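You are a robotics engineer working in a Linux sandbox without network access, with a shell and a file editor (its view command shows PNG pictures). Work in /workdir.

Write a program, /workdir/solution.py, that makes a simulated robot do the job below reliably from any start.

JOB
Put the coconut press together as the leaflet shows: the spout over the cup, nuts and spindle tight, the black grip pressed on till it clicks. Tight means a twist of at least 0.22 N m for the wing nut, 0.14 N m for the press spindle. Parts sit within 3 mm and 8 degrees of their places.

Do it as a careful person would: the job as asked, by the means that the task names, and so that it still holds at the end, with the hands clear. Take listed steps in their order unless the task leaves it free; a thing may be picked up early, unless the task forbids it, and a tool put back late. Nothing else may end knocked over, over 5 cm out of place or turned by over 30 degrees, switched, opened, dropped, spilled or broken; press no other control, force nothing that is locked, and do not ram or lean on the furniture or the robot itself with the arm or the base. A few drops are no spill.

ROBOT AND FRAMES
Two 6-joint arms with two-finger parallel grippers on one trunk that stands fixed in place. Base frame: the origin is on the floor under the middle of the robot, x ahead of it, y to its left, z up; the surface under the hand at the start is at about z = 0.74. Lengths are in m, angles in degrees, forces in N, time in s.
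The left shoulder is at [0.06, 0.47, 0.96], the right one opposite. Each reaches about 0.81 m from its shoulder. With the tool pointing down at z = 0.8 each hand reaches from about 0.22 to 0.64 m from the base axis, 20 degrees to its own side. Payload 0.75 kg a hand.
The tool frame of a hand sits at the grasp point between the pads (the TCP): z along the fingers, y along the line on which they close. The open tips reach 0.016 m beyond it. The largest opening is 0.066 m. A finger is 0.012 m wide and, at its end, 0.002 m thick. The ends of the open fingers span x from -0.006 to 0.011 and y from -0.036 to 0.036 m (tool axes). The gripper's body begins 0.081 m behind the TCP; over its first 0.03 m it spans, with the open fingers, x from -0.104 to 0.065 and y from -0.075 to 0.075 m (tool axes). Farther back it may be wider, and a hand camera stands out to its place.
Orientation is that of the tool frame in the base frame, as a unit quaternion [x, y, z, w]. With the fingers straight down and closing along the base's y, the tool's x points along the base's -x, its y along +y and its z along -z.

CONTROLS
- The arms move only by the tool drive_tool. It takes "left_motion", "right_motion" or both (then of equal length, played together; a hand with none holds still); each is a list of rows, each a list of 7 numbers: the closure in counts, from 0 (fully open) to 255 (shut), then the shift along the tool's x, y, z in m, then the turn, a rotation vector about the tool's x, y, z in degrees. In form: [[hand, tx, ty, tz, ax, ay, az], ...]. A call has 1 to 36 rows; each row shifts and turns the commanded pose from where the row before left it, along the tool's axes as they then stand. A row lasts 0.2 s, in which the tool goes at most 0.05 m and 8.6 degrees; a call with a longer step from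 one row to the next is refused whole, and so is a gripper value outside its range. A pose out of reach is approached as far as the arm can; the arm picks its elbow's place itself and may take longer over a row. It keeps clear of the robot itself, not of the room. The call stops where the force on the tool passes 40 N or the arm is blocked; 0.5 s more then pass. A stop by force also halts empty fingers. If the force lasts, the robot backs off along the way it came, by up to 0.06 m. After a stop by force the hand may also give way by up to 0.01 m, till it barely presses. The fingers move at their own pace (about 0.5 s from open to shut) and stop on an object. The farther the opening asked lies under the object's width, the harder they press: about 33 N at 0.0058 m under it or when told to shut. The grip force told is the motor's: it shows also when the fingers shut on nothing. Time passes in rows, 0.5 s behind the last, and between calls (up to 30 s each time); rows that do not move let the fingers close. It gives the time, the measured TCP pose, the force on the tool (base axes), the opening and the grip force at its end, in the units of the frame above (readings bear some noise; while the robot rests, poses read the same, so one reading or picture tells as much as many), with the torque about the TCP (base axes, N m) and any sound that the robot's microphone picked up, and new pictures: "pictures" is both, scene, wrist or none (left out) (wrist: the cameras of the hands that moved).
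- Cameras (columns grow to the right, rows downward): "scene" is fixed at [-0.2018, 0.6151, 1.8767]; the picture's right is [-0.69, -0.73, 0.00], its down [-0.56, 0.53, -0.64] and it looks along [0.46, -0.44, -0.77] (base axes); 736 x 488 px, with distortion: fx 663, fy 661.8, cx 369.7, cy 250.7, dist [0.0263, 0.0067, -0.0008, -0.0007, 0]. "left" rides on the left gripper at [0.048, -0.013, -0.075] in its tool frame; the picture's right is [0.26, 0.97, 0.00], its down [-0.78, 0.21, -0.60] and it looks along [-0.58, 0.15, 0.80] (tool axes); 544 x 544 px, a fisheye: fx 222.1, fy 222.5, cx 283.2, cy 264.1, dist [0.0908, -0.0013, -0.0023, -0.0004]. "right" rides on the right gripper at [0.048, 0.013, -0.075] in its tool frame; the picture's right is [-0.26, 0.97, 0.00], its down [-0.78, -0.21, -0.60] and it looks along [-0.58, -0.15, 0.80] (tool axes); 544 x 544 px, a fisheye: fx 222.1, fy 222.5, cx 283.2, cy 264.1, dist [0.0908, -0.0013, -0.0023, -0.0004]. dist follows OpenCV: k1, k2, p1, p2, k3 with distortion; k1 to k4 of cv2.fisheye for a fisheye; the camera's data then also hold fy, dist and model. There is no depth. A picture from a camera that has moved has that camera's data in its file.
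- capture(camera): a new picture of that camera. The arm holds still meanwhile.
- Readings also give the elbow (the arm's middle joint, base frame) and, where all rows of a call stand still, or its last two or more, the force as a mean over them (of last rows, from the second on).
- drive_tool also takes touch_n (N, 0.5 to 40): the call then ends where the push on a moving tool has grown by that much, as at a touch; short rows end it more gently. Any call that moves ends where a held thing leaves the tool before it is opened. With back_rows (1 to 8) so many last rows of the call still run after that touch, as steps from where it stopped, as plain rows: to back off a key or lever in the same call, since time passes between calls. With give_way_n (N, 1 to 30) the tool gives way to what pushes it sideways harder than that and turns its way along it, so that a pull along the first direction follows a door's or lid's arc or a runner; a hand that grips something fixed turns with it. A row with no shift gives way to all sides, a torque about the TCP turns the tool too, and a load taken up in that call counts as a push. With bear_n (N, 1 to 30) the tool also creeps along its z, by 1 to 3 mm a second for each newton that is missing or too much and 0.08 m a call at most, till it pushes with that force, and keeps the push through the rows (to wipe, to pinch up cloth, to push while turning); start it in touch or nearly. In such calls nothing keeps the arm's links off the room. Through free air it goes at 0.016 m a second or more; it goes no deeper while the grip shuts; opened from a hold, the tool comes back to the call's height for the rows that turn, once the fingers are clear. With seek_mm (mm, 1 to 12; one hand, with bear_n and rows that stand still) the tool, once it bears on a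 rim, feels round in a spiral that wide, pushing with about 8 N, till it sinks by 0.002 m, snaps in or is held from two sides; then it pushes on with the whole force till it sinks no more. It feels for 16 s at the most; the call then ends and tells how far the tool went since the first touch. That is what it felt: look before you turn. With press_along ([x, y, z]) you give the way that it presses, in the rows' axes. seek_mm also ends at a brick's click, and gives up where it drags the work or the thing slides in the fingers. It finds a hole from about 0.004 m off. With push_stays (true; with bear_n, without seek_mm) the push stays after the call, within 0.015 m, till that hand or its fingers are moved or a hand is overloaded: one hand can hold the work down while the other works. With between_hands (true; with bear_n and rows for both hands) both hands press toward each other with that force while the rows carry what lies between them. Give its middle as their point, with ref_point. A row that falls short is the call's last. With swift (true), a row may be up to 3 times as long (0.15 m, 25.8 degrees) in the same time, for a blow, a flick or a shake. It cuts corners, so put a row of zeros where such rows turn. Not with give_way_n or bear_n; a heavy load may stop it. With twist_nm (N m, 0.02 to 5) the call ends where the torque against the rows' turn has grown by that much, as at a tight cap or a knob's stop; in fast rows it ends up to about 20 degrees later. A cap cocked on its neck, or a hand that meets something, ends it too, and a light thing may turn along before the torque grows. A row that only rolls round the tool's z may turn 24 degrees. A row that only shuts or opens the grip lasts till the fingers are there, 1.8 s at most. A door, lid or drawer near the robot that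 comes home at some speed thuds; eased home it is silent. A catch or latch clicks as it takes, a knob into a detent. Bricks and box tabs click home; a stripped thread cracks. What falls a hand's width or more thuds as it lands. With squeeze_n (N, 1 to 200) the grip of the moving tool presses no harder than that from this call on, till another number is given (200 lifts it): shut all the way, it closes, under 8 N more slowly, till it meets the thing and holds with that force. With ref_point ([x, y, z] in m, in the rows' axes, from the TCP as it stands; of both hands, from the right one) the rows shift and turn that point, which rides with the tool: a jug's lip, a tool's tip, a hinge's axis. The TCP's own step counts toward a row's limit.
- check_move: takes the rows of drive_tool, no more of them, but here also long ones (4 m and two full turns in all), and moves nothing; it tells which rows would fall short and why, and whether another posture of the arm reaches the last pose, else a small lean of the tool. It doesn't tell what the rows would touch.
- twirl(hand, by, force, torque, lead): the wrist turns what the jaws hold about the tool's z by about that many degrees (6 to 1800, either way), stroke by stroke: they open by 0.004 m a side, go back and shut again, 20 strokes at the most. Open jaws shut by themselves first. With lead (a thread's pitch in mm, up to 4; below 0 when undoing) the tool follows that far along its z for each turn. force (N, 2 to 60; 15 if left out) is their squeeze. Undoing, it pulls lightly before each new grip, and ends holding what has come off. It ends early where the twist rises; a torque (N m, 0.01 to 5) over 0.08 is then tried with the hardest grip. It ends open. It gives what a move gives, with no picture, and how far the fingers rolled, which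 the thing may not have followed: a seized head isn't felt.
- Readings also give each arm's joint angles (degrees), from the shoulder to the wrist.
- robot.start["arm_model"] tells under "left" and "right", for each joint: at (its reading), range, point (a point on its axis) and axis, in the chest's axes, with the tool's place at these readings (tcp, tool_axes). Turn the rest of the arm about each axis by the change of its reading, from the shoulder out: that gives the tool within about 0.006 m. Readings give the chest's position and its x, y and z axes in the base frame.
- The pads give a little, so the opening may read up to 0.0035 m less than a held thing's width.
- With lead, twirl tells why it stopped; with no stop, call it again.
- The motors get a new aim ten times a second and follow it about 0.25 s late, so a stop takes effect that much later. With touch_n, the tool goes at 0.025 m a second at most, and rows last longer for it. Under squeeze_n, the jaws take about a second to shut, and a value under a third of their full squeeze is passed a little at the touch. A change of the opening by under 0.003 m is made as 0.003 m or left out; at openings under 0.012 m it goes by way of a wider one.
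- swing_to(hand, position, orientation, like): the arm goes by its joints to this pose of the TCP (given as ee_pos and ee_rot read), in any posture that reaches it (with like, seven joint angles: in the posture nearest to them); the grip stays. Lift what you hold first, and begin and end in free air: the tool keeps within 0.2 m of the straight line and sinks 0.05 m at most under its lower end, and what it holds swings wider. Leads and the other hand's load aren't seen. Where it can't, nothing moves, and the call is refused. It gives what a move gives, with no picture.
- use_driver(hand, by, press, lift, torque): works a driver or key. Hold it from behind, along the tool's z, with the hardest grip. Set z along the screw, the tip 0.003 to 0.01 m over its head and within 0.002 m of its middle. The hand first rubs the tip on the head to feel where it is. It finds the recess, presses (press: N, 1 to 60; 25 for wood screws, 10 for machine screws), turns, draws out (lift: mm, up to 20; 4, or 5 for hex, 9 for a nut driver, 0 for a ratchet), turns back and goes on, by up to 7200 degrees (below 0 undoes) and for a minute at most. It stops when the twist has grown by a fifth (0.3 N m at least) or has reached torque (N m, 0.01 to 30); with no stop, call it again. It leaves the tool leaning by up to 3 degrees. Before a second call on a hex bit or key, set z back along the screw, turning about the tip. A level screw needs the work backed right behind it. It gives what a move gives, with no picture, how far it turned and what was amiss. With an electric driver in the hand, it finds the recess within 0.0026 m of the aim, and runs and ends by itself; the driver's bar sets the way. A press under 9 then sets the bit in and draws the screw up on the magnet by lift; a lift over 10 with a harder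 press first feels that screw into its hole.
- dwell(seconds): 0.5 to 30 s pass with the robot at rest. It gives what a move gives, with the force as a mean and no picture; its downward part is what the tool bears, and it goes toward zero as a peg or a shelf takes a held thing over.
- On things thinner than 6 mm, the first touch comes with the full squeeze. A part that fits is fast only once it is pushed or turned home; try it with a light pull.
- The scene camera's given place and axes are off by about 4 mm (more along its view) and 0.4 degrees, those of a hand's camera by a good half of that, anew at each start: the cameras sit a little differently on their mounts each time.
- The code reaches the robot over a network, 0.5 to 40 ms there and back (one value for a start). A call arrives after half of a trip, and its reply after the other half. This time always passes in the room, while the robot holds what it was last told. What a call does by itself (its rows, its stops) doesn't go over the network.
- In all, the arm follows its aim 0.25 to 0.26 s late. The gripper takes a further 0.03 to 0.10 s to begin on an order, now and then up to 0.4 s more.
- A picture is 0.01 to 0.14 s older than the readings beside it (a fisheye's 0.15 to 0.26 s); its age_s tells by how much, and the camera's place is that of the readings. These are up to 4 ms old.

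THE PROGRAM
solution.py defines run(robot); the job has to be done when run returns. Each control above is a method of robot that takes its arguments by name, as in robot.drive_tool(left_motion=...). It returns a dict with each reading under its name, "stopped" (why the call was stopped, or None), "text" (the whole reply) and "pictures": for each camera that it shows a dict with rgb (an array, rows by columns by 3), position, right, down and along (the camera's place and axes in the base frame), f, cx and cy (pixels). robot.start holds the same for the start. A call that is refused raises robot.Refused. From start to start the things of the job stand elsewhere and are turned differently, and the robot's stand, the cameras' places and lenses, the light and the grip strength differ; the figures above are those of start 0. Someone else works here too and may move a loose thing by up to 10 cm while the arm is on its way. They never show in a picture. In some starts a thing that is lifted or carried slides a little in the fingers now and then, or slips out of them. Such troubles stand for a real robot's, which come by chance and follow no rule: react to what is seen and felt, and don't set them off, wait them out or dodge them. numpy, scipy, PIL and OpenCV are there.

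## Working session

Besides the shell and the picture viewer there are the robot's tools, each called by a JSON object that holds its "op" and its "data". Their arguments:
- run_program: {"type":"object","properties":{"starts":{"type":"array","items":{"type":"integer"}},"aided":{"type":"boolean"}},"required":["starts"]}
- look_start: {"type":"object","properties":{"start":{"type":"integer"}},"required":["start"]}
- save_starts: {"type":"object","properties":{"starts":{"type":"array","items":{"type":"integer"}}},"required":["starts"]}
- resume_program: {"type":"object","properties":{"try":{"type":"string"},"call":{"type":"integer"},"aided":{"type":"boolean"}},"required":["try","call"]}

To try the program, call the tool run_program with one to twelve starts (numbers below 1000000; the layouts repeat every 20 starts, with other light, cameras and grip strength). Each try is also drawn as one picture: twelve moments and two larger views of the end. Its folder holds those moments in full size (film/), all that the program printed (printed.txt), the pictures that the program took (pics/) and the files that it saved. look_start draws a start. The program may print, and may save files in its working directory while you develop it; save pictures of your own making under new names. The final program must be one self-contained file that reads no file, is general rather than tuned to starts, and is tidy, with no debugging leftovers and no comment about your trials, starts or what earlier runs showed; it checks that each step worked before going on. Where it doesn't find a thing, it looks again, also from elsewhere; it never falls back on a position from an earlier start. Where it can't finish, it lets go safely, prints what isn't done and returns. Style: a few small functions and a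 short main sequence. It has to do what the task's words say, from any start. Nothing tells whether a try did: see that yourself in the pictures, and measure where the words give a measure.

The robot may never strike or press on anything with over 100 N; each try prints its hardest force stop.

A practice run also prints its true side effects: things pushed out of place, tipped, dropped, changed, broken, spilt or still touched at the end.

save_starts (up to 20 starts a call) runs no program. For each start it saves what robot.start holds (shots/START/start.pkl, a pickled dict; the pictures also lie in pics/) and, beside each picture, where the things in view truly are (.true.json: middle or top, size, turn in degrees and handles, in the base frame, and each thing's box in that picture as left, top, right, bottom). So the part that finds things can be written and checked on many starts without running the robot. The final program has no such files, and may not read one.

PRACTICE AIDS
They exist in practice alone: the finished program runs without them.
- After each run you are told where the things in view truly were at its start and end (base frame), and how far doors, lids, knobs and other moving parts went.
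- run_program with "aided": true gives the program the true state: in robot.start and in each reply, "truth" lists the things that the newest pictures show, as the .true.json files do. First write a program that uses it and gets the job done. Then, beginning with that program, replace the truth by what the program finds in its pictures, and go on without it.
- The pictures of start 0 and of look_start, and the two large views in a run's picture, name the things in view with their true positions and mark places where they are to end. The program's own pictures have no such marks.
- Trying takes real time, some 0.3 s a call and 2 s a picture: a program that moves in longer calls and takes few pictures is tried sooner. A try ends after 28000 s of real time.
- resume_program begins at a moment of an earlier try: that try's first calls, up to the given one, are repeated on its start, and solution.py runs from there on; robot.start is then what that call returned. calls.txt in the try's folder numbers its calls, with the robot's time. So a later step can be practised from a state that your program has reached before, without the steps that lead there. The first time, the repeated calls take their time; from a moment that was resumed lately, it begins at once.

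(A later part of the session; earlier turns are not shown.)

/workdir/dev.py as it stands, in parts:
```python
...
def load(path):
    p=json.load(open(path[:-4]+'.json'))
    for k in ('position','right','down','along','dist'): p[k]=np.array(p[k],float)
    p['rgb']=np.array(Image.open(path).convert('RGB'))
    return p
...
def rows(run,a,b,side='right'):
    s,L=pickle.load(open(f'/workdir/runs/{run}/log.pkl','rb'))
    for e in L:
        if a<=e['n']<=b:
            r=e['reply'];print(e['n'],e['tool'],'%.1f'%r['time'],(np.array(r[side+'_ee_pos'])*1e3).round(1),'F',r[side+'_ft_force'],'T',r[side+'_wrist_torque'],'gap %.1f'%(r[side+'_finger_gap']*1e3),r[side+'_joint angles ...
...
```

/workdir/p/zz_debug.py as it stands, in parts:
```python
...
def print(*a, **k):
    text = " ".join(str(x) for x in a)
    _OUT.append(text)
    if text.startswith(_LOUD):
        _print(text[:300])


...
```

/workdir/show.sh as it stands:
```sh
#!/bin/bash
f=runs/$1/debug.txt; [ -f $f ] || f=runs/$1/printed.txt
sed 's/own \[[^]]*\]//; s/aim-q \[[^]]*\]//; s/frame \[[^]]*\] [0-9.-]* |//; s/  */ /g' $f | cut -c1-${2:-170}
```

```bash
cd /workdir; ./show.sh 024_start2 200 | awk '/PART wing nut/{c++} c>=1' | grep -v "sees frame" | head -130
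```

```text
PART wing nut
 grip cost 1.9 lean 0 [ 22.53 17.37 131.42 0.88 29.38 22.63] [ 48.69 28.75 67.45 0.95 81.98 144.6 ]
 #578 sees wing nut True 0.62/1.00 moved [-0.64 -0.2 -0.18] | err [-6.1 -4. -0.2] tilt 0.0 true 0
 #580 sees wing nut True 0.58/1.00 moved [ 0.05 -0.19 -0.13] | err [-6.1 -4.2 -0.3] tilt 0.0 true 0
#584 shut: tcp [ 338.89 -355.83 770.72] gap 38.9 F [ 0.7 -1.1 5.9] T [-0.04 0.11 -0.02] miss [-0.06 0.37 -0.37] [ 0.01 -0.08 -0.14]
 #586 sees wing nut True 0.56/0.93 moved [-0.18 0.67 1.07] | err [-6.5 -4.1 1.4] tilt 0.9 true 0
 #589 sees wing nut True 0.61/0.93 moved [0.02 0.08 0.1 ] | err [-3.8 -2.9 0.8] tilt 0.5 true 1
CHECKPOINT wing nut brought 590 t=1020
 #591 sees wing nut True 0.52/0.93 moved [ 0.05 0.06 -0.03] | err [-1.9 -3.3 0.2] tilt 0.2 true 0
 #593 sees wing nut True 0.56/0.93 moved [ 0.03 -0.05 -0.02] | err [-1.9 -3.8 0.4] tilt 0.3 true 0
 hover [ 0.12 -0.5 13.77] tilt 0.3
 sink [ 0.12 -0.5 13.77] [ 2.7 2.3 -0.5]
 sink [ 0.3 -0.69 13.99] [-2.4 -3.2 -1.7]
 sink [ 0.51 -0.18 12.49] [-1. -1.6 0.3]
 sink [-0.6 0.81 10.02] [-0.8 -2.2 -0.3]
 sink [ 1.29 -0.16 7.7 ] [2.9 3.6 1.8]
 #599 sees wing nut True 0.60/0.93 moved [-0.04 0.14 -0.1 ] | err [-1.1 -3.6 0.8] tilt 0.3 true 0
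 down to 8.0: [0.33 0.08 7.6 ] tilt 0.3 ('TRUE', [0.389, -0.095, 0.951], 175.0, 0, [0.94, 0.962])
 sink [0.33 0.08 7.6 ] [3.8 3.2 2. ]
 sink [0.53 0.08 7.5 ] [-0.2 -1.7 8.1]
 sink [0.33 0.08 7.6 ] [1.4 1.2 0. ]
 sink [0.49 0.05 7.41] [-2.8 -4.3 6.7]
 sink [0.39 0.05 7.51] [1.5 1.7 5.5]
 sink [0.53 0.08 7.4 ] [-0.3 -1.4 11. ]
 sink [0.43 0.08 7.5 ] [-0.7 -0.6 3.8]
 sink [0.63 0.08 7.4 ] [-1.2 -2.1 12.2]
 #607 drive_tool: stopped in row 4 (right hand): the held thing left the tool; the commanded pose is now the measured one 
#608 stroke peak 0.00: tcp [383.58 -93.33 958.18] gap 10.8 F [ 6.2 4.8 -1. ] T [0.02 0.02 0.11] 
 #611 sees wing nut True 0.53/1.00 moved [ 0.26 -0.31 0.83] | err [-2.6 -4.1 1.4] tilt 0.1 true 0
#616 again: tcp [ 386.72 -102.22 971. ] gap 38.9 F [ 2.6 3.8 -0.6] T [-0.07 0.05 0. ] miss [ 0.28 -0.07 1.19] [ 0.27 0.14 -0.09]
 height 8.2 j5 -67 ('TRUE', [0.39, -0.098, 0.951], -153.0, 0, [0.94, 0.962])
#617 stroke peak 0.00: tcp [ 386.37 -103.84 970.58] gap 38.9 F [ 3.9 3.9 -2.6] T [ 0.03 -0.06 0.05] 
 #620 sees wing nut True 0.51/1.00 moved [-0.01 -0.49 -0.14] | err [-2.7 -4.2 0.6] tilt 0.1 true 0
#621 again: tcp [ 386.26 -102.81 971.19] gap 38.9 F [ 2.2 2.5 -0.8] T [-0.01 -0.02 0.01] miss [-0.09 0.38 2.17] [ 0.2 -0.23 1.82]
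 height 7.3 j5 -60 ('TRUE', [0.389, -0.099, 0.951], 20.0, 0, [0.94, 0.962])
#622 stroke peak 0.00: tcp [ 386.26 -104.66 970.88] gap 38.9 F [ 3.5 3.4 -1.4] T [ 0.04 -0.09 0.05] 
 #625 sees wing nut True 0.52/1.00 moved [ 0.06 -0.38 0.17] | err [-2.6 -3.7 1.3] tilt 0.0 true 0
#628 again: tcp [ 386.32 -103.91 967.63] gap 38.9 F [1. 1.9 3.7] T [0.04 0.1 0.01] miss [-0.04 -0.23 -1.03] [-0.13 0.11 -0.07]
 height 6.8 j5 -61 ('TRUE', [0.389, -0.1, 0.95], -159.0, 0, [0.939, 0.961])
#629 stroke peak 0.00: tcp [ 385.96 -104.35 967.1 ] gap 38.9 F [ 2.1 4.2 -0.2] T [ 0.2 -0.23 0. ] 
 #632 sees wing nut True 0.53/1.00 moved [-0.12 -0.37 0.06] | err [-2.9 -4.1 0.6] tilt 0.0 true 0
#635 again: tcp [ 386.3 -103.71 967.43] gap 38.9 F [2.3 2.6 0.3] T [ 0.15 -0.14 -0.03] miss [ 0.16 0.35 -0.57] [-0.27 -0.09 0.02]
 height 6.1 j5 -62 ('TRUE', [0.389, -0.1, 0.95], 21.0, 0, [0.939, 0.961])
#636 stroke peak 0.00: tcp [ 385.75 -104.95 966.89] gap 38.9 F [ 4.6 6. -0.9] T [0.15 0.02 0.03] 
 #639 sees wing nut True 0.56/1.00 moved [ 0.02 -0.46 -0.08] | err [-2.9 -4.2 1. ] tilt 0.0 true 0
#642 again: tcp [ 386.04 -103.4 966.75] gap 38.9 F [-3.1 -3.1 -0.4] T [ 0.18 -0.39 -0.02] miss [-0.08 0.78 -0.63] [-0.37 0.16 -0.06]
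 height 5.4 j5 -60 ('TRUE', [0.389, -0.1, 0.949], -160.0, 0, [0.938, 0.96])
#643 stroke peak 0.00: tcp [ 386.54 -105.17 966.46] gap 38.9 F [-1.2 -0.4 -0.1] T [0.05 0.07 0.03] 
 #646 sees wing nut True 0.55/1.00 moved [ 0.11 -0.3 0.12] | err [-3.1 -4.6 1.5] tilt 0.1 true 0
#649 again: tcp [ 385.93 -104.3 965.74] gap 38.9 F [3.5 4.3 0.6] T [-0.16 0.18 -0.03] miss [-0.01 0.26 -1.19] [-0.28 0.09 0.04]
 height 4.8 j5 -60 ('TRUE', [0.389, -0.1, 0.948], 20.0, 0, [0.937, 0.959])
#650 stroke peak 0.00: tcp [ 385.75 -105.64 964.98] gap 38.9 F [ 4.8 6.6 -0.6] T [-0.08 0.07 0.04] 
 #653 sees wing nut True 0.54/1.00 moved [-0.01 -0.42 -0.14] | err [-2.3 -3.9 0.7] tilt 0.0 true 0
#654 again: tcp [ 385.83 -105.58 967.01] gap 38.9 F [3.2 4. 1.8] T [-0.22 0.29 0.04] miss [ 0.12 -0.68 0.91] [ 0.1 -0.17 0.39]
 height 4.0 j5 -60 ('TRUE', [0.388, -0.101, 0.948], -160.0, 0, [0.937, 0.959])
#655 stroke peak 0.00: tcp [ 385.06 -106.14 966.2 ] gap 38.9 F [3.8 4.1 0.6] T [ 0.09 -0.01 0.06] 
 #658 sees wing nut True 0.55/1.00 moved [ 0.15 -0.49 0.45] | err [-2.8 -4.3 1.5] tilt 0.0 true 0
#660 again: tcp [ 385.2 -105.8 967.52] gap 38.9 F [0.4 2.1 0.5] T [ 0.05 -0.01 -0.08] miss [-0.04 0.46 1.58] [ 0.04 -0.03 0.25]
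 height 3.7 j5 -62 ('TRUE', [0.388, -0.102, 0.947], 22.0, 0, [0.936, 0.958])
#661 stroke peak 0.00: tcp [ 385.14 -107.24 966.88] gap 38.9 F [3.6 4.3 0.2] T [ 0.09 -0.04 0.02] 
 #664 sees wing nut True 0.55/1.00 moved [-0.02 -0.37 -0.29] | err [-3. -4.2 1.5] tilt 0.0 true 0
#666 again: tcp [ 385.5 -106.19 965.62] gap 38.9 F [0.4 0. 6.3] T [-0.1 -0.04 -0.01] miss [0.53 0.05 0.68] [ 0.05 -0.03 -0.13]
 height 2.7 j5 -61 ('TRUE', [0.388, -0.102, 0.946], -159.0, 0, [0.935, 0.957])
#667 stroke peak 0.00: tcp [ 385.24 -106.55 965. ] gap 38.9 F [2. 2.4 3.4] T [-0.02 0.24 0.04] 
 #670 sees wing nut True 0.52/1.00 moved [ 0. -0.34 0.09] | err [-2.7 -4.4 1. ] tilt 0.0 true 0
#671 again: tcp [ 385.43 -106.59 963.76] gap 38.9 F [-0.9 -1.4 0.2] T [ 0.14 -0.3 0.01] miss [ 0.14 -0.2 -0.6 ] [-0.3 0.25 0.34]
 height 2.1 j5 -60 ('TRUE', [0.388, -0.102, 0.946], 20.0, 0, [0.935, 0.957])
#672 stroke peak 0.00: tcp [ 385.34 -106.64 962.92] gap 38.9 F [1.8 1.5 1.6] T [-0.06 0.23 0.03] 
 #675 sees wing nut True 0.55/1.00 moved [-0.06 -0.57 0.4 ] | err [-2.8 -4.4 1.7] tilt 0.0 true 0
#677 again: tcp [ 385.11 -106. 962.57] gap 38.9 F [-0.7 -1. -0.1] T [ 0.03 0.02 -0.02] miss [-0.13 0.41 -1.49] [-0.42 0.3 -0.12]
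 height 1.8 j5 -61 ('TRUE', [0.388, -0.102, 0.945], -159.0, 0, [0.934, 0.956])
#678 stroke peak 0.00: tcp [ 385.23 -107.34 961.66] gap 38.9 F [ 0.3 0.1 -0.3] T [0.06 0.03 0.02] 
 #681 sees wing nut True 0.52/1.00 moved [ 0.29 -0.05 -1.27] | err [-3. -4.4 -0.5] tilt 0.1 true 0
#684 again: tcp [ 385.17 -106.89 962.42] gap 38.9 F [4.4 4.6 0.3] T [-0.22 0.26 -0.04] miss [ 0.13 -0.46 0.49] [-0.03 -0.13 -0.31]
 height -0.0 j5 -62 ('TRUE', [0.388, -0.102, 0.945], 20.0, 0, [0.934, 0.956])
#685 stroke peak 0.00: tcp [ 384.04 -108.52 961.81] gap 38.9 F [ 2.9 4. -2.7] T [ 0.05 -0.18 0.05] 
 #688 sees wing nut True 0.56/1.00 moved [-0.24 -0.37 -0.08] | err [-2.6 -4.1 0.4] tilt 0.1 true 0
#691 again: tcp [ 384.46 -108.24 963.53] gap 38.9 F [ 1.8 3.2 -0.2] T [-0.08 0.42 0.03] miss [ 0.09 -0.12 1.74] [ 0.1 -0. 0.11]
 height -0.1 j5 -58 ('TRUE', [0.387, -0.104, 0.944], -161.0, 0, [0.933, 0.955])
 #692 drive_tool: stopped in row 8 (right hand): the torque grew by the amount asked; the commanded pose is now the measured one 
 j5 -15.4 Tz 0.14 gap 38.9 [ 0.2 -0.4 0. ]
 j5 -13.0 Tz 0.08 gap 38.9 [-0.8 -0.7 -0.2]
 j5 -11.3 Tz 0.15 gap 38.9 [-0.5 -0.9 -0.1]
 j5 -9.2 Tz 0.15 gap 38.9 [-0.3 -1.2 -1.5]
 j5 -7.4 Tz 0.16 gap 38.9 [-1.4 -1.4 0.3]
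 j5 -5.6 Tz 0.16 gap 38.9 [-1.5 -0.2 0.1]
 j5 -3.8 Tz 0.19 gap 38.9 [ 0. -1.4 -0.6]
 j5 -1.8 Tz 0.21 gap 38.9 [-0.5 -1.2 -1. ]
 j5 0.1 Tz 0.23 gap 38.9 [-0.6 -1.3 0. ]
 j5 1.9 Tz 0.24 gap 38.9 [-1.1 -1.9 0.4]
 j5 3.8 Tz 0.35 gap 38.9 [-1. -1.2 -0.8]
#703 stroke peak 0.35: tcp [ 384.64 -108.44 963.46] gap 38.9 F [-1. -1.2 -0.8] T [0.22 0.01 0.35] 
 #706 sees wing nut True 0.66/1.00 moved [-0.11 -0.36 0.12] | err [-2.3 -4.4 0.8] tilt 0.2 true 0
 left at [-0.09 -0.34 0.12] tilt 0.2 True ('TRUE', [0.387, -0.104, 0.944], 137.0, 0, [0.933, 0.955])
CHECKPOINT wing nut 707 t=1274
PART wing nut
 grip cost 0.0 lean 0 [ 34.04 21.16 124.17 0.98 32.88 33.43] [65.65 29.89 65.48 1.02 82.87 14.37]
 #711 sees wing nut True 0.63/1.00 moved [-0.1 -0.44 -0.13] | err [-4.2 -4.3 -0.1] tilt 0.0 true 0
 #713 sees wing nut True 0.59/1.00 moved [ 0.04 -0.13 -0.13] | err [-4.2 -4.4 -0.3] tilt 0.0 true 0
#719 shut: tcp [ 338.1 -284.32 770.86] gap 38.9 F [ 0.5 -0.4 6.3] T [-0.01 0.07 0.02] miss [-0.72 0.1 -0.28] [ 0.08 -0.16 -0.28]
 #721 sees wing nut True 0.52/0.96 moved [-0.73 0.37 1.53] | err [-4.9 -4.3 1.1] tilt 0.4 true 0
 #724 sees wing nut True 0.65/0.95 moved [0.15 0.04 0.31] | err [-3.2 -2.3 1. ] tilt 2.1 true 1
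CHECKPOINT wing nut brought 725 t=1305
 #726 sees wing nut True 0.58/0.95 moved [-0.04 -0.51 0.19] | err [-2.1 -4.1 1.3] tilt 1.4 true 2
 #728 sees wing nut True 0.59/0.95 moved [ 0.2 0.03 -0.35] | err [-1.7 -4.4 1.4] tilt 0.6 true 1
 hover [ 0.14 0.23 14.17] tilt 0.4
 sink [ 0.14 0.23 14.17] [2.4 3.9 0. ]
 sink [ 0.04 -0.07 13.77] [-0.2 -0.6 -0.2]
 sink [ 0.02 0.38 13.76] [0.3 0.4 1.1]
 sink [-0.43 -0.26 11.1 ] [-0.7 0.5 0.3]
 sink [-0.71 -0.57 7.45] [-1.2 -3.4 -0.7]
 #735 sees wing nut True 0.62/0.94 moved [ 0.25 0.32 -0.25] | err [-2.2 -3.9 1. ] tilt 0.7 true 0
 down to 8.0: [ 0.15 -0.73 7.44] tilt 0.6 ('TRUE', [0.269, -0.012, 0.951], -38.0, 0, [0.94, 0.962])
 sink [ 0.15 -0.73 7.44] [-1.8 -4.4 1.4]
 sink [ 0.25 -0.74 7.34] [-2.1 -6.4 4.4]
 sink [ 0.25 -0.64 7.33] [-1.8 -4.6 8.2]
 sink [ 0.25 -0.64 7.33] [-2.6 -4.8 7.9]
 sink [ 0.25 -0.64 7.33] [-2.2 -7.6 6.4]
 sink [ 0.34 -0.64 7.33] [-2.8 -8.6 7.6]
 #741 drive_tool: stopped in row 5 (right hand): the held thing left the tool; the commanded pose is now the measured one 
#742 stroke peak 0.00: tcp [268.37 -16.11 961.17] gap 16.3 F [ 0. -2.2 0.9] T [0.03 0.15 0.06] 
 #745 sees wing nut True 0.32/1.00 moved [ 0.26 0.07 -0.95] | err [-1.7 -3.2 -0.6] tilt 0.1 true 0
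#748 again: tcp [266.79 -14.68 966.3 ] gap 16.3 F [ 1.3 3.2 -1.2] T [ 0.1 -0.1 -0.05] miss [-0.54 0.5 -1.49] [-0.13 0.33 -0.52]
 height 5.9 j5 -66 ('TRUE', [0.269, -0.012, 0.951], 162.0, 0, [0.94, 0.962])
#749 stroke peak 0.00: tcp [266.77 -15.46 965.77] gap 16.3 F [1.8 6.8 0.2] T [-0.06 0.07 0.03] 
 #752 sees wing nut True 0.32/1.00 moved [ 0.06 -0.01 0.03] | err [-1.7 -3.2 -0.1] tilt 0.0 true 0
#757 again: tcp [268.68 -15.8 967.47] gap 2.8 F [-0.9 -1.1 5.9] T [-0.06 0. 0.03] miss [ 1.35 -0.64 0.17] [ 0.21 0.19 -0.12]
 height 5.2 j5 -64 ('TRUE', [0.269, -0.012, 0.95], -47.0, 0, [0.939, 0.961])
#758 stroke peak 0.00: tcp [265.47 -14.34 966.92] gap 2.8 F [0.5 2.9 0.4] T [ 0.02 -0.07 0.02] 
 #761 sees wing nut True 0.30/1.00 moved [ 0.23 0.07 -0.18] | err [-1.6 -3.6 0.1] tilt 0.0 true 0
```

```bash
cd /workdir; cat p/x10.py; ./show.sh 020_start3 200 | tail -60
```

```text
def truth_of(name, near):
    same = [t for t in TRUTH.get("now", []) if name in t["name"]]
    if same:
        t = min(same, key=lambda t: norm(np.array(t["centre"][:2]) - near[:2]))
        return t["centre"], t["yaw"], t["tilt"], t["foot_top_z"]


def run(robot):
    bench = Bench(robot)
    nut, arm = bench.nuts[0], bench.right
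    def tell(tag):
        report(bench, arm, tag); print("      j5 %.1f lag %.2f" % (arm.q[5] / DEG, (arm.aim - arm.q)[5] / DEG), "off", off_seat(bench, nut) * 1e3, "yaw %.1f" % (yaw_of(nut.pose()) / DEG), "TRUE", truth_of("nut", nut.pose()[:3, 3]))
    def see():
        look = bench.look(arm)
        bench.frame.loosen(standing(1, 0.3))
        nut.loosen(standing(0, 15))
        look.sees(bench.frame, 0.35)
        look.sees(nut, 0.3)
    def nearest(grip):
        return min((level(nut.pose()) @ T @ grip for T in nut.likenesses(nut.period)), key=lambda T: norm(between(arm.pose(), T)[3:]))
    def creep(limit, steps, step=2):
        gap = arm.gap
        for _ in range(steps):
            arm.roll(step * DEG, 3)
            tz = arm.reply["right_wrist_torque"][2]
            print("   j5 %.1f lag %.2f Tz %.2f gap %.1f ff %.1f" % (arm.q[5] / DEG, (arm.aim - arm.q)[5] / DEG, tz, arm.gap * 1e3, arm.reply["right_finger_force"]), arm.force())
            if tz > limit or arm.gap < gap - 0.0008 or arm.reply["stopped"]:
                break
    grip = pointing((0, 0, 0.012 + TIP), -90 * DEG)
    see()
    arm.settle(nearest(grip), 0.0006, 0.0015, (0, 0, 0.008))
    tell("back")
    arm.shut(15)
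    arm.roll(90 * DEG, 12); print(arm.roll(100 * DEG - arm.q[5], 4, twist_nm=0.08))
    tell("stopped")
    arm.shut()
    tell("shut")
    creep(0.7, 30)
    bench.look(arm); tell("end")
    arm.preload(np.zeros(6))
    nut.put(bench.frame, inv(bench.frame.pose()) @ flat(*seat_of(bench, nut)[:3, 3], yaw_of(arm.pose() @ inv(grip))), standing(0.2, 5))
    arm.open_to(0.052)
    arm.roll(-180 * DEG - 70 * DEG + 40 * DEG)
    see(); tell("seen")
    fork = pointing((0, 0, 0.009 + TIP), -20 * DEG) @ pose(-0.003 * X)
    goal = min((level(nut.pose()) @ T @ fork for T in nut.likenesses(nut.period)), key=lambda T: abs(arm.reading_for(T)[5] + 60 * DEG))
    arm.move(goal, 0.015)
    see()
    arm.settle(nearest(fork), 0.0006, 0.0015, (0, 0, 0.008))
    arm.open_to(0.022)
    bench.look(arm); tell("fork")
    for limit in (0.3, 0.45, 0.6, 0.8, 1.0, 1.3):
        creep(limit, 40)
        bench.look(arm); tell("limit %.2f" % limit)
    arm.preload(np.zeros(6))
    arm.open_to(0.052)
    bench.look(arm); tell("released")
 #668 sees wing nut True 0.47/1.00 moved [-0.04 0.02 0.13] | err [ 1.8 -5.1 0. ] tilt 0.2 true 0
#677 fork: tcp [411.49 -60.4 958.89] gap 22.6 F [3.5 3. 0.6] T [-0.07 0.01 -0.04] 
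 j5 9.0 lag 1.02 off [ 0.14 -0.03 -0.29] yaw 61.1 TRUE ([0.407, -0.058, 0.944], -118.0, 0, [0.933, 0.955])
 j5 11.0 lag 1.02 Tz 0.00 gap 22.6 ff 0.1 [-1.1 -0.7 -2. ]
 j5 12.9 lag 1.11 Tz -0.01 gap 22.6 ff 0.0 [3.7 4.4 0.2]
 j5 15.0 lag 1.05 Tz 0.06 gap 22.6 ff 0.2 [3.4 4.6 0.5]
 j5 16.9 lag 1.13 Tz -0.01 gap 22.6 ff 0.3 [ 2.1 2.8 -0.3]
 j5 18.8 lag 1.22 Tz 0.00 gap 22.6 ff 0.1 [3.1 3.3 0.4]
 j5 21.0 lag 0.98 Tz 0.00 gap 22.6 ff 0.2 [-0.2 0.3 -1.2]
 j5 23.2 lag 0.84 Tz 0.04 gap 22.6 ff 0.1 [ 0.5 1.1 -0.5]
 j5 24.9 lag 1.11 Tz 0.03 gap 22.6 ff 0.1 [-1.3 -2.5 -2.5]
 j5 26.9 lag 1.13 Tz -0.01 gap 22.6 ff 0.1 [3.4 4.8 1.7]
 j5 29.1 lag 0.91 Tz 0.02 gap 22.6 ff 0.0 [2.8 4.4 0.3]
 j5 30.7 lag 1.30 Tz 0.02 gap 22.6 ff 0.1 [3.6 4.4 1.2]
 j5 33.0 lag 1.03 Tz 0.02 gap 22.8 ff 0.4 [3.5 3.5 2.8]
 j5 34.9 lag 1.13 Tz 0.02 gap 22.6 ff 0.1 [5.7 5.3 1.5]
 j5 37.0 lag 1.04 Tz 0.02 gap 22.8 ff 0.1 [-1.4 -2.5 -1.3]
 j5 38.9 lag 1.14 Tz 0.00 gap 22.8 ff 0.2 [ 3.4 3.2 -0.7]
 j5 41.0 lag 0.97 Tz 0.04 gap 22.4 ff 0.1 [ 1.8 1.3 -0.4]
 j5 42.6 lag 1.39 Tz 0.04 gap 22.4 ff 0.5 [ 0.1 -1.2 -2.6]
 j5 44.1 lag 1.95 Tz 0.15 gap 22.4 ff 0.5 [3. 2.1 0.7]
 j5 44.7 lag 3.26 Tz 0.28 gap 22.6 ff 0.5 [ 0.1 -1.1 -4. ]
 j5 46.1 lag 3.94 Tz 0.48 gap 23.0 ff 2.0 [ 1.4 -1.8 -4.2]
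#698 limit 0.30: tcp [412.18 -62.22 962.91] gap 23.0 F [ 1.5 -0.6 -2.8] T [ 0.01 -0.02 0.45] 
 j5 46.4 lag 3.62 off [ 0.14 -0.03 -0.29] yaw 61.1 TRUE ([0.407, -0.058, 0.944], -122.0, 0, [0.933, 0.955])
 j5 47.4 lag 4.59 Tz 0.54 gap 23.2 ff 2.1 [-0.5 -3.2 -4.4]
#700 limit 0.45: tcp [412.27 -62.33 962.91] gap 23.2 F [-1.3 -3. -3.7] T [ 0.07 -0.1 0.46] 
 j5 47.7 lag 4.26 off [ 0.14 -0.03 -0.29] yaw 61.1 TRUE ([0.407, -0.058, 0.944], -123.0, 0, [0.933, 0.955])
 j5 49.5 lag 4.50 Tz 0.53 gap 23.2 ff 2.3 [ 1.5 -1.7 -0.6]
 j5 51.1 lag 4.94 Tz 0.62 gap 23.2 ff 2.9 [ 1.4 -3.6 -1.5]
#703 limit 0.60: tcp [412.37 -62.44 962.91] gap 23.4 F [ 0. -2.5 -2.7] T [ 0.08 -0.01 0.56] 
 j5 51.3 lag 4.71 off [ 0.14 -0.03 -0.29] yaw 61.1 TRUE ([0.407, -0.058, 0.944], -127.0, 0, [0.933, 0.955])
 j5 52.8 lag 5.19 Tz 0.65 gap 23.6 ff 3.1 [ 1.6 -1.7 1.2]
 j5 54.6 lag 5.38 Tz 0.69 gap 23.6 ff 4.1 [ 1. -1.9 1.3]
 j5 56.5 lag 5.52 Tz 0.64 gap 23.6 ff 3.7 [ 0.7 -2.7 -0.9]
 j5 58.9 lag 5.15 Tz 0.61 gap 23.6 ff 4.1 [ 2.1 -1.3 1.6]
 j5 59.8 lag 6.22 Tz 0.79 gap 23.8 ff 3.8 [ 1.9 -0.9 1. ]
 j5 61.4 lag 6.62 Tz 0.84 gap 23.8 ff 3.5 [-0.7 -4.9 -3.6]
#710 limit 0.80: tcp [412.35 -63.07 963.23] gap 23.8 F [-1.2 -3.4 -3.6] T [ 0.06 -0.19 0.77] 
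 j5 61.7 lag 6.26 off [ 0.14 -0.03 -0.29] yaw 61.1 TRUE ([0.407, -0.058, 0.944], -136.0, 0, [0.933, 0.955])
 j5 63.2 lag 6.81 Tz 0.87 gap 24.0 ff 4.8 [2.6 1.3 0.4]
 j5 65.2 lag 6.81 Tz 0.89 gap 24.0 ff 4.5 [ 0.4 -4. -5.2]
 j5 67.1 lag 6.88 Tz 0.90 gap 24.0 ff 5.2 [-2.6 -5.4 -9.4]
 j5 68.5 lag 7.46 Tz 0.95 gap 24.2 ff 5.4 [-1.1 -5.4 -5.7]
 j5 70.4 lag 7.60 Tz 1.01 gap 24.4 ff 5.0 [-1.4 -6.1 -5.1]
#716 limit 1.00: tcp [412.42 -63.59 963.33] gap 24.4 F [-2.6 -6.9 -5.6] T [ 0.07 -0.21 0.98] 
 j5 70.7 lag 7.27 off [ 0.14 -0.03 -0.29] yaw 61.1 TRUE ([0.407, -0.058, 0.944], -145.0, 0, [0.933, 0.955])
 j5 71.9 lag 8.13 Tz 1.03 gap 24.4 ff 5.5 [-3. -6.2 -4.9]
 j5 73.8 lag 8.25 Tz 1.11 gap 24.4 ff 5.7 [-1.6 -6.8 -5.1]
 j5 75.5 lag 8.49 Tz 1.14 gap 24.4 ff 6.1 [-2.6 -7.9 -6.2]
 j5 77.6 lag 8.44 Tz 1.15 gap 24.6 ff 6.5 [-2.7 -7.4 -5.7]
 j5 79.2 lag 8.80 Tz 1.25 gap 24.6 ff 6.5 [ 1.7 -2.6 0.5]
 j5 81.0 lag 9.03 Tz 1.26 gap 24.8 ff 6.8 [ 0. -5.2 -0.7]
 j5 82.5 lag 9.48 Tz 1.28 gap 24.8 ff 7.0 [ 4.6 -1.4 3.6]
 j5 84.3 lag 9.70 Tz 1.32 gap 24.8 ff 7.3 [ 0. -5.3 -1.3]
#725 limit 1.30: tcp [412.38 -64.22 963.54] gap 25.0 F [-0.2 -4.3 -1.8] T [ 0.07 -0.16 1.29] 
 j5 84.7 lag 9.34 off [ 0.14 -0.03 -0.29] yaw 61.1 TRUE ([0.407, -0.058, 0.944], -158.0, 0, [0.933, 0.955])
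#728 released: tcp [412.2 -64.11 963.39] gap 52.6 F [ 1.7 0.7 -0.1] T [-0.06 0.03 0.02] 
 j5 83.9 lag 0.73 off [ 0.14 -0.03 -0.29] yaw 61.1 TRUE ([0.407, -0.058, 0.944], -158.0, 0, [0.933, 0.955])
calls 728 cpu 1
```

```bash
cd /workdir; python3 - <<'E'
from dev import *
rows('024_start2',594,609); print(); rows('024_start2',735,743); print(); rows('024_start1',618,627)
s,L=pickle.load(open('runs/024_start2/log.pkl','rb'))
for e in L:
    if e['n'] in (607,741): print(e['kw'], e['reply']['text'])
E
./show.sh 024_start6 200 | awk '/PART wing nut/{c++} c>=1' | grep -v "sees frame" | grep -E "PART|left the|stroke|height|sink|grip cost" | head -70;  ./show.sh 024_start5 200 | awk '/PART wing nut/{c++} c>=1' | grep -v "sees frame" | grep -E "PART|left the|sink|grip cost" | head -70
```

```text
594 drive_tool 1024.8 [387.  -90.5 974.3] F [2.7, 2.3, -0.5] T [-0.02, 0.03, 0.02] gap 38.9 [48.9, 28.6, 0.0, 65.5, 0.9, 84.3, 145.2] 
595 drive_tool 1026.1 [387.1 -90.6 974.5] F [-2.4, -3.2, -1.7] T [0.04, -0.07, 0.0] gap 38.9 [48.9, 28.6, 0.0, 65.4, 0.8, 84.3, 145.3] 
596 drive_tool 1027.4 [387.4 -90.1 973. ] F [-1.0, -1.6, 0.3] T [-0.05, 0.01, 0.02] gap 38.9 [48.9, 28.8, 0.0, 65.3, 0.9, 84.3, 145.3] 
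597 drive_tool 1028.7 [386.3 -89.  970.5] F [-0.8, -2.2, -0.3] T [-0.01, 0.02, -0.03] gap 38.9 [49.1, 29.2, 0.0, 65.1, 0.7, 84.5, 145.2] 
598 drive_tool 1030.0 [388.1 -90.  968.2] F [2.9, 3.6, 1.8] T [-0.09, 0.25, 0.03] gap 38.9 [48.9, 29.1, 0.0, 65.8, 0.7, 83.7, 145.2] 
599 drive_tool 1030.7 [388.  -90.  968.2] F [3.8, 3.2, 2.0] T [-0.14, 0.25, -0.01] gap 38.9 [48.9, 29.0, 0.0, 65.8, 0.7, 83.7, 145.2] 
600 drive_tool 1032.4 [388.2 -90.  968.1] F [-0.2, -1.7, 8.1] T [-0.18, 0.14, 0.03] gap 38.9 [48.9, 29.0, 0.0, 65.9, 0.7, 83.6, 145.2] 
601 drive_tool 1033.7 [388.  -90.  968.2] F [1.4, 1.2, 0.0] T [-0.05, 0.09, 0.0] gap 38.9 [49.0, 29.0, 0.0, 65.9, 0.7, 83.6, 145.2] 
602 drive_tool 1035.0 [388.2 -90.  968. ] F [-2.8, -4.3, 6.7] T [0.1, -0.02, 0.02] gap 38.9 [48.9, 29.2, 0.0, 65.7, 0.7, 83.8, 145.2] 
603 drive_tool 1036.3 [388.1 -90.  968.1] F [1.5, 1.7, 5.5] T [-0.06, 0.05, 0.04] gap 38.9 [48.9, 29.1, 0.0, 65.7, 0.7, 83.8, 145.2] 
604 drive_tool 1037.6 [388.2 -90.  968. ] F [-0.3, -1.4, 11.0] T [-0.15, 0.18, 0.05] gap 38.9 [48.9, 29.1, 0.0, 65.8, 0.7, 83.6, 145.2] 
605 drive_tool 1038.9 [388.1 -90.  968.1] F [-0.7, -0.6, 3.8] T [0.0, -0.02, 0.02] gap 38.9 [48.9, 29.0, 0.0, 65.8, 0.7, 83.6, 145.2] 
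606 drive_tool 1040.2 [388.3 -90.  968. ] F [-1.2, -2.1, 12.2] T [-0.12, 0.04, 0.05] gap 38.9 [48.9, 29.1, 0.0, 65.8, 0.7, 83.6, 145.2] 
607 drive_tool 1041.6 [383.1 -83.6 958.8] F [6.4, 6.4, 0.1] T [0.05, 0.1, 0.12] gap 10.8 [49.8, 30.0, 0.0, 66.0, 0.9, 82.9, 113.1] stopped in row 4 (right hand): the held thing left the tool; the commanded pose is now the measured one
608 drive_tool 1042.7 [383.9 -84.8 958.5] F [6.2, 4.8, -1.0] T [0.02, 0.02, 0.11] gap 10.8 [49.6, 30.0, 0.0, 66.0, 0.9, 83.0, 120.0] 
609 drive_tool 1044.2 [382.5 -85.6 958.4] F [0.9, 0.9, -0.3] T [0.04, -0.06, -0.01] gap 52.9 [49.6, 30.0, 0.0, 66.0, 1.0, 83.5, 120.9] 

735 drive_tool 1317.0 [264.9  -7.7 967.6] F [-1.8, -4.4, 1.4] T [0.09, 0.0, 0.04] gap 38.9 [65.7, 30.7, 0.0, 63.2, 1.1, 85.5, 14.7] 
736 drive_tool 1318.7 [265.   -7.7 967.5] F [-2.1, -6.4, 4.4] T [-0.05, 0.04, 0.02] gap 38.9 [65.7, 30.7, 0.0, 63.2, 1.1, 85.5, 14.7] 
737 drive_tool 1320.0 [265.   -7.6 967.5] F [-1.8, -4.6, 8.2] T [-0.09, 0.06, -0.07] gap 38.9 [65.7, 30.7, 0.0, 63.2, 1.1, 85.5, 14.7] 
738 drive_tool 1321.3 [265.   -7.6 967.5] F [-2.6, -4.8, 7.9] T [-0.06, 0.03, -0.05] gap 38.9 [65.7, 30.7, 0.0, 63.2, 1.1, 85.5, 14.7] 
739 drive_tool 1322.7 [265.   -7.6 967.5] F [-2.2, -7.6, 6.4] T [-0.03, 0.02, -0.03] gap 38.9 [65.7, 30.7, 0.0, 63.2, 1.1, 85.5, 14.7] 
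740 drive_tool 1324.0 [265.1  -7.6 967.5] F [-2.8, -8.6, 7.6] T [0.04, 0.03, -0.04] gap 38.9 [65.7, 30.7, 0.0, 63.2, 1.1, 85.5, 14.7] 
741 drive_tool 1325.2 [265.5  -5.7 961.6] F [0.7, -1.1, 1.5] T [-0.13, -0.07, -0.02] gap 16.3 [65.8, 31.8, 0.0, 62.5, 0.8, 85.7, -29.3] stopped in row 5 (right hand): the held thing left the tool; the commanded pose is now the measured one
742 drive_tool 1332.2 [266.7  -8.  960.9] F [0.0, -2.2, 0.9] T [0.03, 0.15, 0.06] gap 16.3 [65.6, 31.7, 0.0, 62.7, 0.8, 86.0, 119.8] 
743 drive_tool 1333.1 [266.2  -6.4 960.8] F [-1.4, -1.1, -1.1] T [0.06, -0.06, 0.03] gap 52.4 [65.7, 31.7, 0.0, 62.7, 0.8, 85.6, 120.0] 

618 drive_tool 1116.6 [236.6 -57.3 965.9] F [-2.8, -5.4, -0.5] T [0.08, -0.11, 0.0] gap 38.7 [67.6, 20.3, 0.0, 80.3, -1.7, 81.1, -7.3] 
619 drive_tool 1118.3 [236.6 -57.2 965.9] F [-2.6, -5.6, 3.5] T [-0.11, -0.01, 0.02] gap 38.7 [67.6, 20.3, 0.0, 80.3, -1.7, 81.1, -7.3] 
620 drive_tool 1119.7 [236.6 -57.2 965.9] F [-1.2, -1.9, 5.6] T [-0.18, 0.12, 0.01] gap 38.7 [67.6, 20.2, 0.0, 80.6, -1.7, 80.7, -7.3] 
621 drive_tool 1121.0 [236.7 -57.1 965.9] F [-4.1, -7.2, 9.1] T [-0.2, 0.04, 0.03] gap 38.7 [67.6, 20.1, 0.0, 80.6, -1.7, 80.7, -7.3] 
622 drive_tool 1122.3 [236.7 -57.1 965.9] F [-3.5, -6.9, 8.8] T [-0.15, 0.15, -0.06] gap 38.7 [67.6, 20.1, 0.0, 80.6, -1.6, 80.6, -7.3] 
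623 drive_tool 1123.6 [236.7 -57.1 965.9] F [-3.6, -7.7, 6.3] T [-0.17, 0.08, 0.0] gap 38.7 [67.5, 20.1, 0.0, 80.6, -1.6, 80.6, -7.4] 
624 drive_tool 1124.8 [236.4 -53.9 964.8] F [-1.9, -3.1, 1.1] T [-0.02, -0.01, -0.05] gap 37.8 [67.7, 20.3, 0.0, 80.4, -1.5, 80.2, -29.7] 
625 drive_tool 1128.9 [240.2 -55.  964.1] F [-0.9, -1.3, 1.0] T [-0.11, 0.07, -0.03] gap 16.3 [67.3, 20.5, 0.0, 80.3, -1.8, 80.1, 56.2] stopped in row 16 (right hand): the held thing left the tool; the commanded pose is now the measured one
626 drive_tool 1129.8 [240.2 -55.  964.1] F [-0.7, -2.6, 2.4] T [-0.11, 0.03, 0.06] gap 16.3 [67.3, 20.5, 0.0, 80.3, -1.8, 80.1, 57.2] 
627 drive_tool 1130.8 [240.8 -53.9 964.3] F [-0.6, 1.6, 0.1] T [-0.07, 0.02, 0.01] gap 53.4 [67.3, 20.5, 0.0, 80.3, -1.8, 79.7, 57.5] 
{'right_motion': [[255, 0.0, 0.0, 0.0, 0.0, 0.0, -11.67910483794659], [255, 0.0, 0.0, 0.0, 0.0, 0.0, -11.67910483794659], [255, 0.0, 0.0, 0.0, 0.0, 0.0, -11.67910483794659], [255, 0.0, 0.0, 0.0, 0.0, 0.0, -11.67910483794659], [255, 0.0, 0.0, 0.0, 0.0, 0.0, -11.67910483794659], [255, 0.0, 0.0, 0.0, 0.0, 0.0, -11.67910483794659], [255, 0.0, 0.0, 0.0, 0.0, 0.0, -11.67910483794659], [255, 0.0, 0.0, 0.0, 0.0, 0.0, -11.67910483794659], [255, 0.0, 0.0, 0.0, 0.0, 0.0, -11.67910483794659], [255, 0.0, 0.0, 0.0, 0.0, 0.0, -11.67910483794659], [255, 0.0, 0.0, 0.0, 0.0, 0.0, -11.67910483794659], [255, 0.0, 0.0, 0.0, 0.0, 0.0, -11.67910483794659], [255, 0.0, 0.0, 0.0, 0.0, 0.0, -11.67910483794659], [255, 0.0, 0.0, 0.0, 0.0, 0.0, -11.67910483794659], [255, 0.0, 0.0, 0.0, 0.0, 0.0, -11.67910483794659], [255, 0.0, 0.0, 0.0, 0.0, 0.0, 0.0]], 'pictures': 'none'} time: 1041.6
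left_ee_pos: [0.3563, 0.3879, 1.0263]
left_ee_rot: [0.058, 0.998, -0.009, -0.003]
left_ft_force: [0.1, 0.1, -0.1]
left_wrist_torque: [0.01, 0.0, -0.02]
left_finger_gap: 0.0288
left_finger_force: 0.1
left_joint angles: [14.8, -9.2, 0.0, 106.8, 1.0, 82.6, 8.0]
left_elbow: [0.0699, 0.467, 1.2661]
right_ee_pos: [0.3831, -0.0836, 0.9588]
right_ee_rot: [0.525, 0.851, 0.01, -0.005]
right_ft_force: [6.4, 6.4, 0.1]
right_wrist_torque: [0.05, 0.1, 0.12]
right_finger_gap: 0.0108
right_finger_force: 33.3
right_joint angles: [49.8, 30.0, 0.0, 66.0, 0.9, 82.9, 113.1]
right_elbow: [0.1898, -0.3159, 1.1898]
right joints allow a turn about the tool's z of: [60.0, -290.0]
chest position: [0.0001, 0.0001, 0.9602]
chest axes: [[1.0, 0.0, -0.0002], [0.0, 1.0, -0.0002], [0.0002, 0.0002, 1.0]]
stopped in row 4 (right hand): the held thing left the tool; the commanded pose is now the measured one
{'right_motion': [[255, 0.0, 0.0, 0.0, 0.0, 0.0, -11.164881782135893], [255, 0.0, 0.0, 0.0, 0.0, 0.0, -11.164881782135893], [255, 0.0, 0.0, 0.0, 0.0, 0.0, -11.164881782135893], [255, 0.0, 0.0, 0.0, 0.0, 0.0, -11.164881782135893], [255, 0.0, 0.0, 0.0, 0.0, 0.0, 0.0]], 'pictures': 'none'} time: 1325.2
left_ee_pos: [0.3564, 0.3879, 1.0263]
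left_ee_rot: [0.058, 0.998, -0.009, -0.003]
left_ft_force: [0.1, -0.1, 0.3]
left_wrist_torque: [0.02, 0.0, 0.01]
left_finger_gap: 0.0288
left_finger_force: 0.1
left_joint angles: [14.8, -9.2, 0.0, 106.8, 1.0, 82.6, 8.0]
left_elbow: [0.0699, 0.467, 1.2661]
right_ee_pos: [0.2655, -0.0057, 0.9616]
right_ee_rot: [0.738, -0.675, -0.007, 0.002]
right_ft_force: [0.7, -1.1, 1.5]
right_wrist_torque: [-0.13, -0.07, -0.02]
right_finger_gap: 0.0163
right_finger_force: 32.7
right_joint angles: [65.8, 31.8, 0.0, 62.5, 0.8, 85.7, -29.3]
right_elbow: [0.145, -0.28, 1.1839]
right joints allow a turn about the tool's z of: [200.0, -140.0]
chest position: [-0.0001, -0.0001, 0.9602]
chest axes: [[1.0, 0.0, 0.0], [0.0, 1.0, 0.0], [0.0, 0.0, 1.0]]
stopped in row 5 (right hand): the held thing left the tool; the commanded pose is now the measured one
PART wing nut
 grip cost 2.3 lean 0 [ 32.71 21.14 124.83 -1.11 33.97 35.24] [48.71 39.72 48.72 -1.06 91.38 35.7 ]
 sink [ 0.2 -0.52 13.39] [ 1.5 0.2 -1.8]
 sink [-0.01 0.88 13.5 ] [-2.5 -2.5 -1. ]
 sink [ 0.09 0.63 12.4 ] [-1.4 -1.6 -0.7]
 sink [-0.26 0.44 10.41] [0.6 0.4 0.6]
 sink [-0.26 0.13 9.42] [-3.7 -3.4 2.2]
 sink [-0.26 0.13 9.42] [0.9 1. 8. ]
 sink [-0.26 0.13 9.42] [0.4 0.8 8. ]
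 sink [-0.26 0.03 9.42] [0.8 1. 7.7]
 sink [-0.26 0.03 9.42] [-0.3 1. 8.3]
 sink [-0.5 -0.13 9.04] [0.7 0.8 8.4]
 sink [-0.45 0.01 9.04] [-5.7 -6.1 2.1]
 sink [-0.35 0.01 8.94] [-2.6 -2.8 7.2]
 sink [-0.35 0.01 8.94] [-4.8 -4. 8.9]
 sink [-0.35 0.01 8.94] [-6.3 -5.8 6.6]
 #449 drive_tool: stopped in row 5 (right hand): the held thing left the tool; the commanded pose is now the measured one 
#450 stroke peak 0.00: tcp [416.82 -68.36 964.23] gap 16.6 F [-6.2 -7.4 -4.4] T [ 0.19 -0.25 0.01] 
 height 8.5 j5 -61 ('TRUE', [0.417, -0.068, 0.951], 114.0, 0, [0.94, 0.962])
#458 stroke peak 0.00: tcp [414.67 -68.03 970.49] gap 2.9 F [ 1.1 1.1 -1.9] T [ 0.1 -0.05 0.07] 
 height 7.9 j5 -60 ('TRUE', [0.418, -0.071, 0.95], -67.0, 0, [0.939, 0.961])
#465 stroke peak 0.00: tcp [416.56 -70.34 968.4 ] gap 2.9 F [-3. -5.1 1.2] T [ 0.09 -0.09 0.03] 
 height 7.2 j5 -60 ('TRUE', [0.418, -0.071, 0.949], 112.0, 0, [0.938, 0.96])
#474 stroke peak 0.00: tcp [415.86 -69.95 970.2 ] gap 2.9 F [-2.2 -2.1 1.3] T [-0.06 -0.03 0.05] 
 height 6.6 j5 -61 ('TRUE', [0.418, -0.071, 0.949], -69.0, 0, [0.938, 0.96])
#480 stroke peak 0.00: tcp [415.85 -69.85 966.4 ] gap 2.9 F [4.3 3.9 0. ] T [ 0.08 -0.02 0.05] 
 height 6.0 j5 -61 ('TRUE', [0.418, -0.071, 0.948], 107.0, 0, [0.937, 0.959])
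#487 stroke peak 0.00: tcp [415.65 -71.55 968.7 ] gap 2.9 F [ 3.6 4.4 -1.2] T [-0.13 -0.08 0.07] 
 height 5.4 j5 -60 ('TRUE', [0.419, -0.073, 0.948], -68.0, 0, [0.937, 0.959])
#494 stroke peak 0.00: tcp [416.26 -70.95 964.99] gap 2.9 F [1.4 0.6 1.7] T [0. 0.04 0. ] 
 height 4.7 j5 -61 ('TRUE', [0.419, -0.073, 0.947], 108.0, 0, [0.936, 0.958])
#505 stroke peak 0.00: tcp [415.65 -71.35 968.49] gap 2.9 F [2.3 2.7 0. ] T [-0.05 0.04 0.07] 
 height 4.1 j5 -61 ('TRUE', [0.419, -0.073, 0.946], -67.0, 0, [0.935, 0.957])
#514 stroke peak 0.00: tcp [416.35 -70.95 964.59] gap 2.9 F [0.8 0.6 4.2] T [-0.08 0.01 0.06] 
 height 1.0 j5 -60 ('TRUE', [0.419, -0.073, 0.946], 113.0, 0, [0.935, 0.957])
#521 stroke peak 0.00: tcp [415.95 -71.34 963.38] gap 2.9 F [ 2.8 2.7 -2.4] T [-0.02 0.01 0.05] 
 height 0.4 j5 -60 ('TRUE', [0.419, -0.073, 0.945], -66.0, 0, [0.934, 0.956])
#533 stroke peak 0.00: tcp [416.26 -71.15 963.48] gap 2.9 F [2.2 2.9 0.5] T [-0.05 0.02 0.04] 
 height -0.7 j5 -56 ('TRUE', [0.419, -0.073, 0.944], 110.0, 0, [0.933, 0.955])
#539 stroke peak 0.00: tcp [416.06 -71.33 962. ] gap 2.9 F [ 1.1 2.9 -0.1] T [ 0.1 -0.15 0.06] 
 height 0.0 j5 -59 ('TRUE', [0.419, -0.073, 0.944], -65.0, 0, [0.933, 0.955])
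#571 stroke peak 0.51: tcp [416.35 -73.44 959.41] gap 16.2 F [-0.2 0.5 0.5] T [0.07 0.15 0.51] 
PART wing nut
 grip cost 0.0 lean 0 [ 20.96 17.61 131.66 -1.05 30.7 22.57] [ 62.75 19.64 82.38 -1.13 77.97 -23.66]
 sink [-0.04 0.07 13.36] [ 2.5 3.4 -0.9]
 sink [ 0.17 0.25 11.87] [-0.9 -1.3 0.9]
 sink [ 0.17 0.07 11.36] [-0.9 -0.1 0.4]
 sink [ 0.28 -0.35 7.65] [ 0. -2.4 1.8]
 sink [-0.07 -0.4 7.44] [-2. -2.3 3. ]
 sink [-0.15 -0.25 7.45] [1.2 1.8 4.1]
 sink [-0.01 -0.11 7.45] [-3.6 -5.5 6.6]
 sink [-0.01 -0.11 7.45] [-4.3 -5.3 8. ]
 sink [ 0.09 -0.11 7.45] [-4.2 -4.9 8.4]
 sink [ 0.09 -0.11 7.45] [-3.4 -5.1 8.1]
#609 stroke peak 0.00: tcp [267.94 -70.36 968.99] gap 38.9 F [-1.6 -4.1 7.8] T [ 0.03 -0.05 0.03] 
 height 7.8 j5 -61 ('TRUE', [0.269, -0.071, 0.951], -144.0, 0, [0.94, 0.962])
#619 stroke peak 0.00: tcp [266.53 -69.89 970.58] gap 38.9 F [ 1.2 3.5 -2.2] T [-0.09 -0.01 0.08] 
 height 7.5 j5 -61 ('TRUE', [0.269, -0.072, 0.95], 36.0, 0, [0.939, 0.961])
#626 stroke peak 0.00: tcp [266.35 -70.7 970.97] gap 38.9 F [2.7 4.4 0. ] T [ 0.01 -0.06 0.02] 
 height 6.9 j5 -61 ('TRUE', [0.269, -0.072, 0.95], -144.0, 0, [0.939, 0.961])
#632 stroke peak 0.00: tcp [266.05 -70.49 967.86] gap 38.9 F [1. 4.3 0.2] T [-0.11 0.09 0.03] 
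 height 5.9 j5 -61 ('TRUE', [0.268, -0.072, 0.949], 37.0, 0, [0.938, 0.96])
#638 stroke peak 0.00: tcp [266.25 -70.5 966.75] gap 38.9 F [1.4 3.2 0.6] T [0.01 0.01 0.06] 
 height 5.0 j5 -61 ('TRUE', [0.268, -0.072, 0.948], -143.0, 0, [0.937, 0.959])
#646 stroke peak 0.00: tcp [266.55 -70.79 966.57] gap 38.9 F [ 0.2 -0.4 -0.2] T [-0.01 -0.12 0.06] 
 height 4.6 j5 -61 ('TRUE', [0.268, -0.072, 0.948], 37.0, 0, [0.937, 0.959])
#652 stroke peak 0.00: tcp [266.65 -70.79 966.47] gap 38.9 F [0.9 2.6 2.3] T [ 0.07 -0.1 0.04] 
 height 4.2 j5 -60 ('TRUE', [0.268, -0.072, 0.947], -144.0, 0, [0.936, 0.958])
#657 stroke peak 0.00: tcp [266.06 -69.89 965.47] gap 38.9 F [ 0.6 3.7 -0.2] T [ 0.29 -0.2 0.05] 
 height 3.4 j5 -62 ('TRUE', [0.268, -0.072, 0.946], 37.0, 0, [0.935, 0.957])
PART wing nut
 grip cost 1.8 lean 0 [ 16.12 17.57 131.47 2.1 32.2 10.35] [ 48.5 33.48 59.58 2.01 88.12 -46.96]
 sink [-0.05 0.07 14.51] [ 2.3 2.4 -0.5]
 sink [ 0.38 0.1 15.81] [-1.1 -0.7 0.8]
 sink [ 0.11 -0.08 14.6 ] [ 0.1 -0.2 1.3]
 sink [ 0.04 -0.64 11.19] [-1. -1. 0.6]
 sink [-0.37 -0.73 8.29] [0.2 1.5 3.3]
 sink [-0.32 -1.28 8.61] [1.1 1.7 2.8]
 sink [-0.25 -1.09 8.54] [1.2 0.6 4.7]
 sink [ 0.02 -0.91 8.46] [-4. -5.8 8.5]
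 sink [ 0.02 -0.91 8.46] [-5.8 -9.3 6.8]
 sink [ 0.07 -0.84 8.47] [-6.7 -8.8 6.5]
 sink [-0.01 -0.85 8.45] [-7.7 -9.8 7. ]
PART wing nut
 grip cost 0.0 lean 0 [ 2.35 16.99 132.52 2.2 31.73 -4.87] [ 62.95 14.06 90.52 1.97 76.66 -31.75]
 sink [-0. -0.57 15.64] [-1.7 -2.9 -1.3]
 sink [ 0.19 -0.44 13.64] [-1.8 -2.1 0.6]
 sink [ 0.64 0.43 11.62] [-2. -3. 1.6]
 sink [ 0.55 0.51 11.64] [-1.1 0.6 4.9]
 sink [ 0.09 -0.31 10.75] [0.9 1.7 0.8]
 sink [-0.35 -0.31 8.64] [-3.6 -8. 6.5]
 sink [-0.34 -1.01 8.41] [-4.8 -7.4 6.9]
 sink [-0.42 -0.69 8.27] [-0.3 -0.9 3.9]
 sink [-0.22 -0.66 8.17] [-4.3 -9.8 7.9]
 sink [-0.28 -0.55 8.15] [ -4.5 -12.2 9.8]
 sink [-0.31 -0.3 8.08] [-1.9 -4.7 7. ]
PART spindle
 grip cost 0.0 lean 0 [-5.54 32.79 94.94 2.29 53.48 83.11] [ 55. 22.31 79.48 1.95 79.36 -40.49]
 sink [ 0.38 -0.16 28.58] [ 0.5 1.8 -2.5]
 sink [ 0.36 0.38 28.68] [-0.2 -0.6 -1.6]
 sink [-0.01 -0.3 26.57] [-0.2 0.4 -0.5]
 sink [-0.13 -0.75 22.75] [-1.2 -2. -2.6]
 sink [-1.46 -1.1 18.92] [ 2.4 2.4 -1.1]
 sink [-1.11 -1.22 18.98] [ 2. 2.7 -1.2]
 sink [-0.82 -1.31 14.91] [ 0.1 -0.3 -1.4]
 sink [-0.48 -0.62 12.88] [-1.5 -3. -1.1]
 sink [-0.42 -0.27 11.66] [-5.1 -7.1 -0.8]
 sink [-0.38 -0.62 11.02] [-4.8 -5.8 -0.9]
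 sink [-0.22 -0.5 10.96] [1.8 0.6 3.1]
 sink [-0.02 -0.4 10.96] [-6.8 -8. 5.8]
 sink [-0.02 -0.4 10.96] [-5.9 -8.8 5. ]
 sink [-0.16 -0.46 10.94] [-6. -8.9 4.4]
 sink [ 0.06 -0.02 10.89] [-2.7 -3.5 6.6]
PART star grip
 grip cost 0.0 lean 0 [-10.07 23.53 118.13 2.51 39.47 42.55] [ 54.96 21.67 74.17 2.05 85.33 -40.22]
 sink [-0.28 0.37 14.65] [-0.8 -0.9 0.5]
 sink [ 0.73 -1.08 10.48] [-1.8 -1.7 -0.4]
 sink [ 0.13 -0.67 9.4 ] [-1.5 -1.2 -0.1]
 sink [-0.33 0.4 7.5 ] [1.1 3.6 1.1]
 sink [-0.74 0.86 3.83] [-0.9 0.7 1.6]
 sink [-0.59 0.64 3.82] [0.4 0.9 0.6]
 sink [-0.64 0.53 1.23] [1.2 3.2 0.8]
 sink [-0.97 0.31 1.25] [2.2 3. 1.9]
 sink [-0.78 0.37 1.19] [0.3 3.2 4.9]
 sink [-0.65 0.5 1.08] [-1. -0.7 8.3]
 sink [-0.6 0.45 0.98] [-1.4 1.8 10. ]
 sink [-0.61 0.64 0.86] [-2. 0. 9.6]
 sink [-0.52 0.56 0.67] [-2.8 -1.7 9.5]
```

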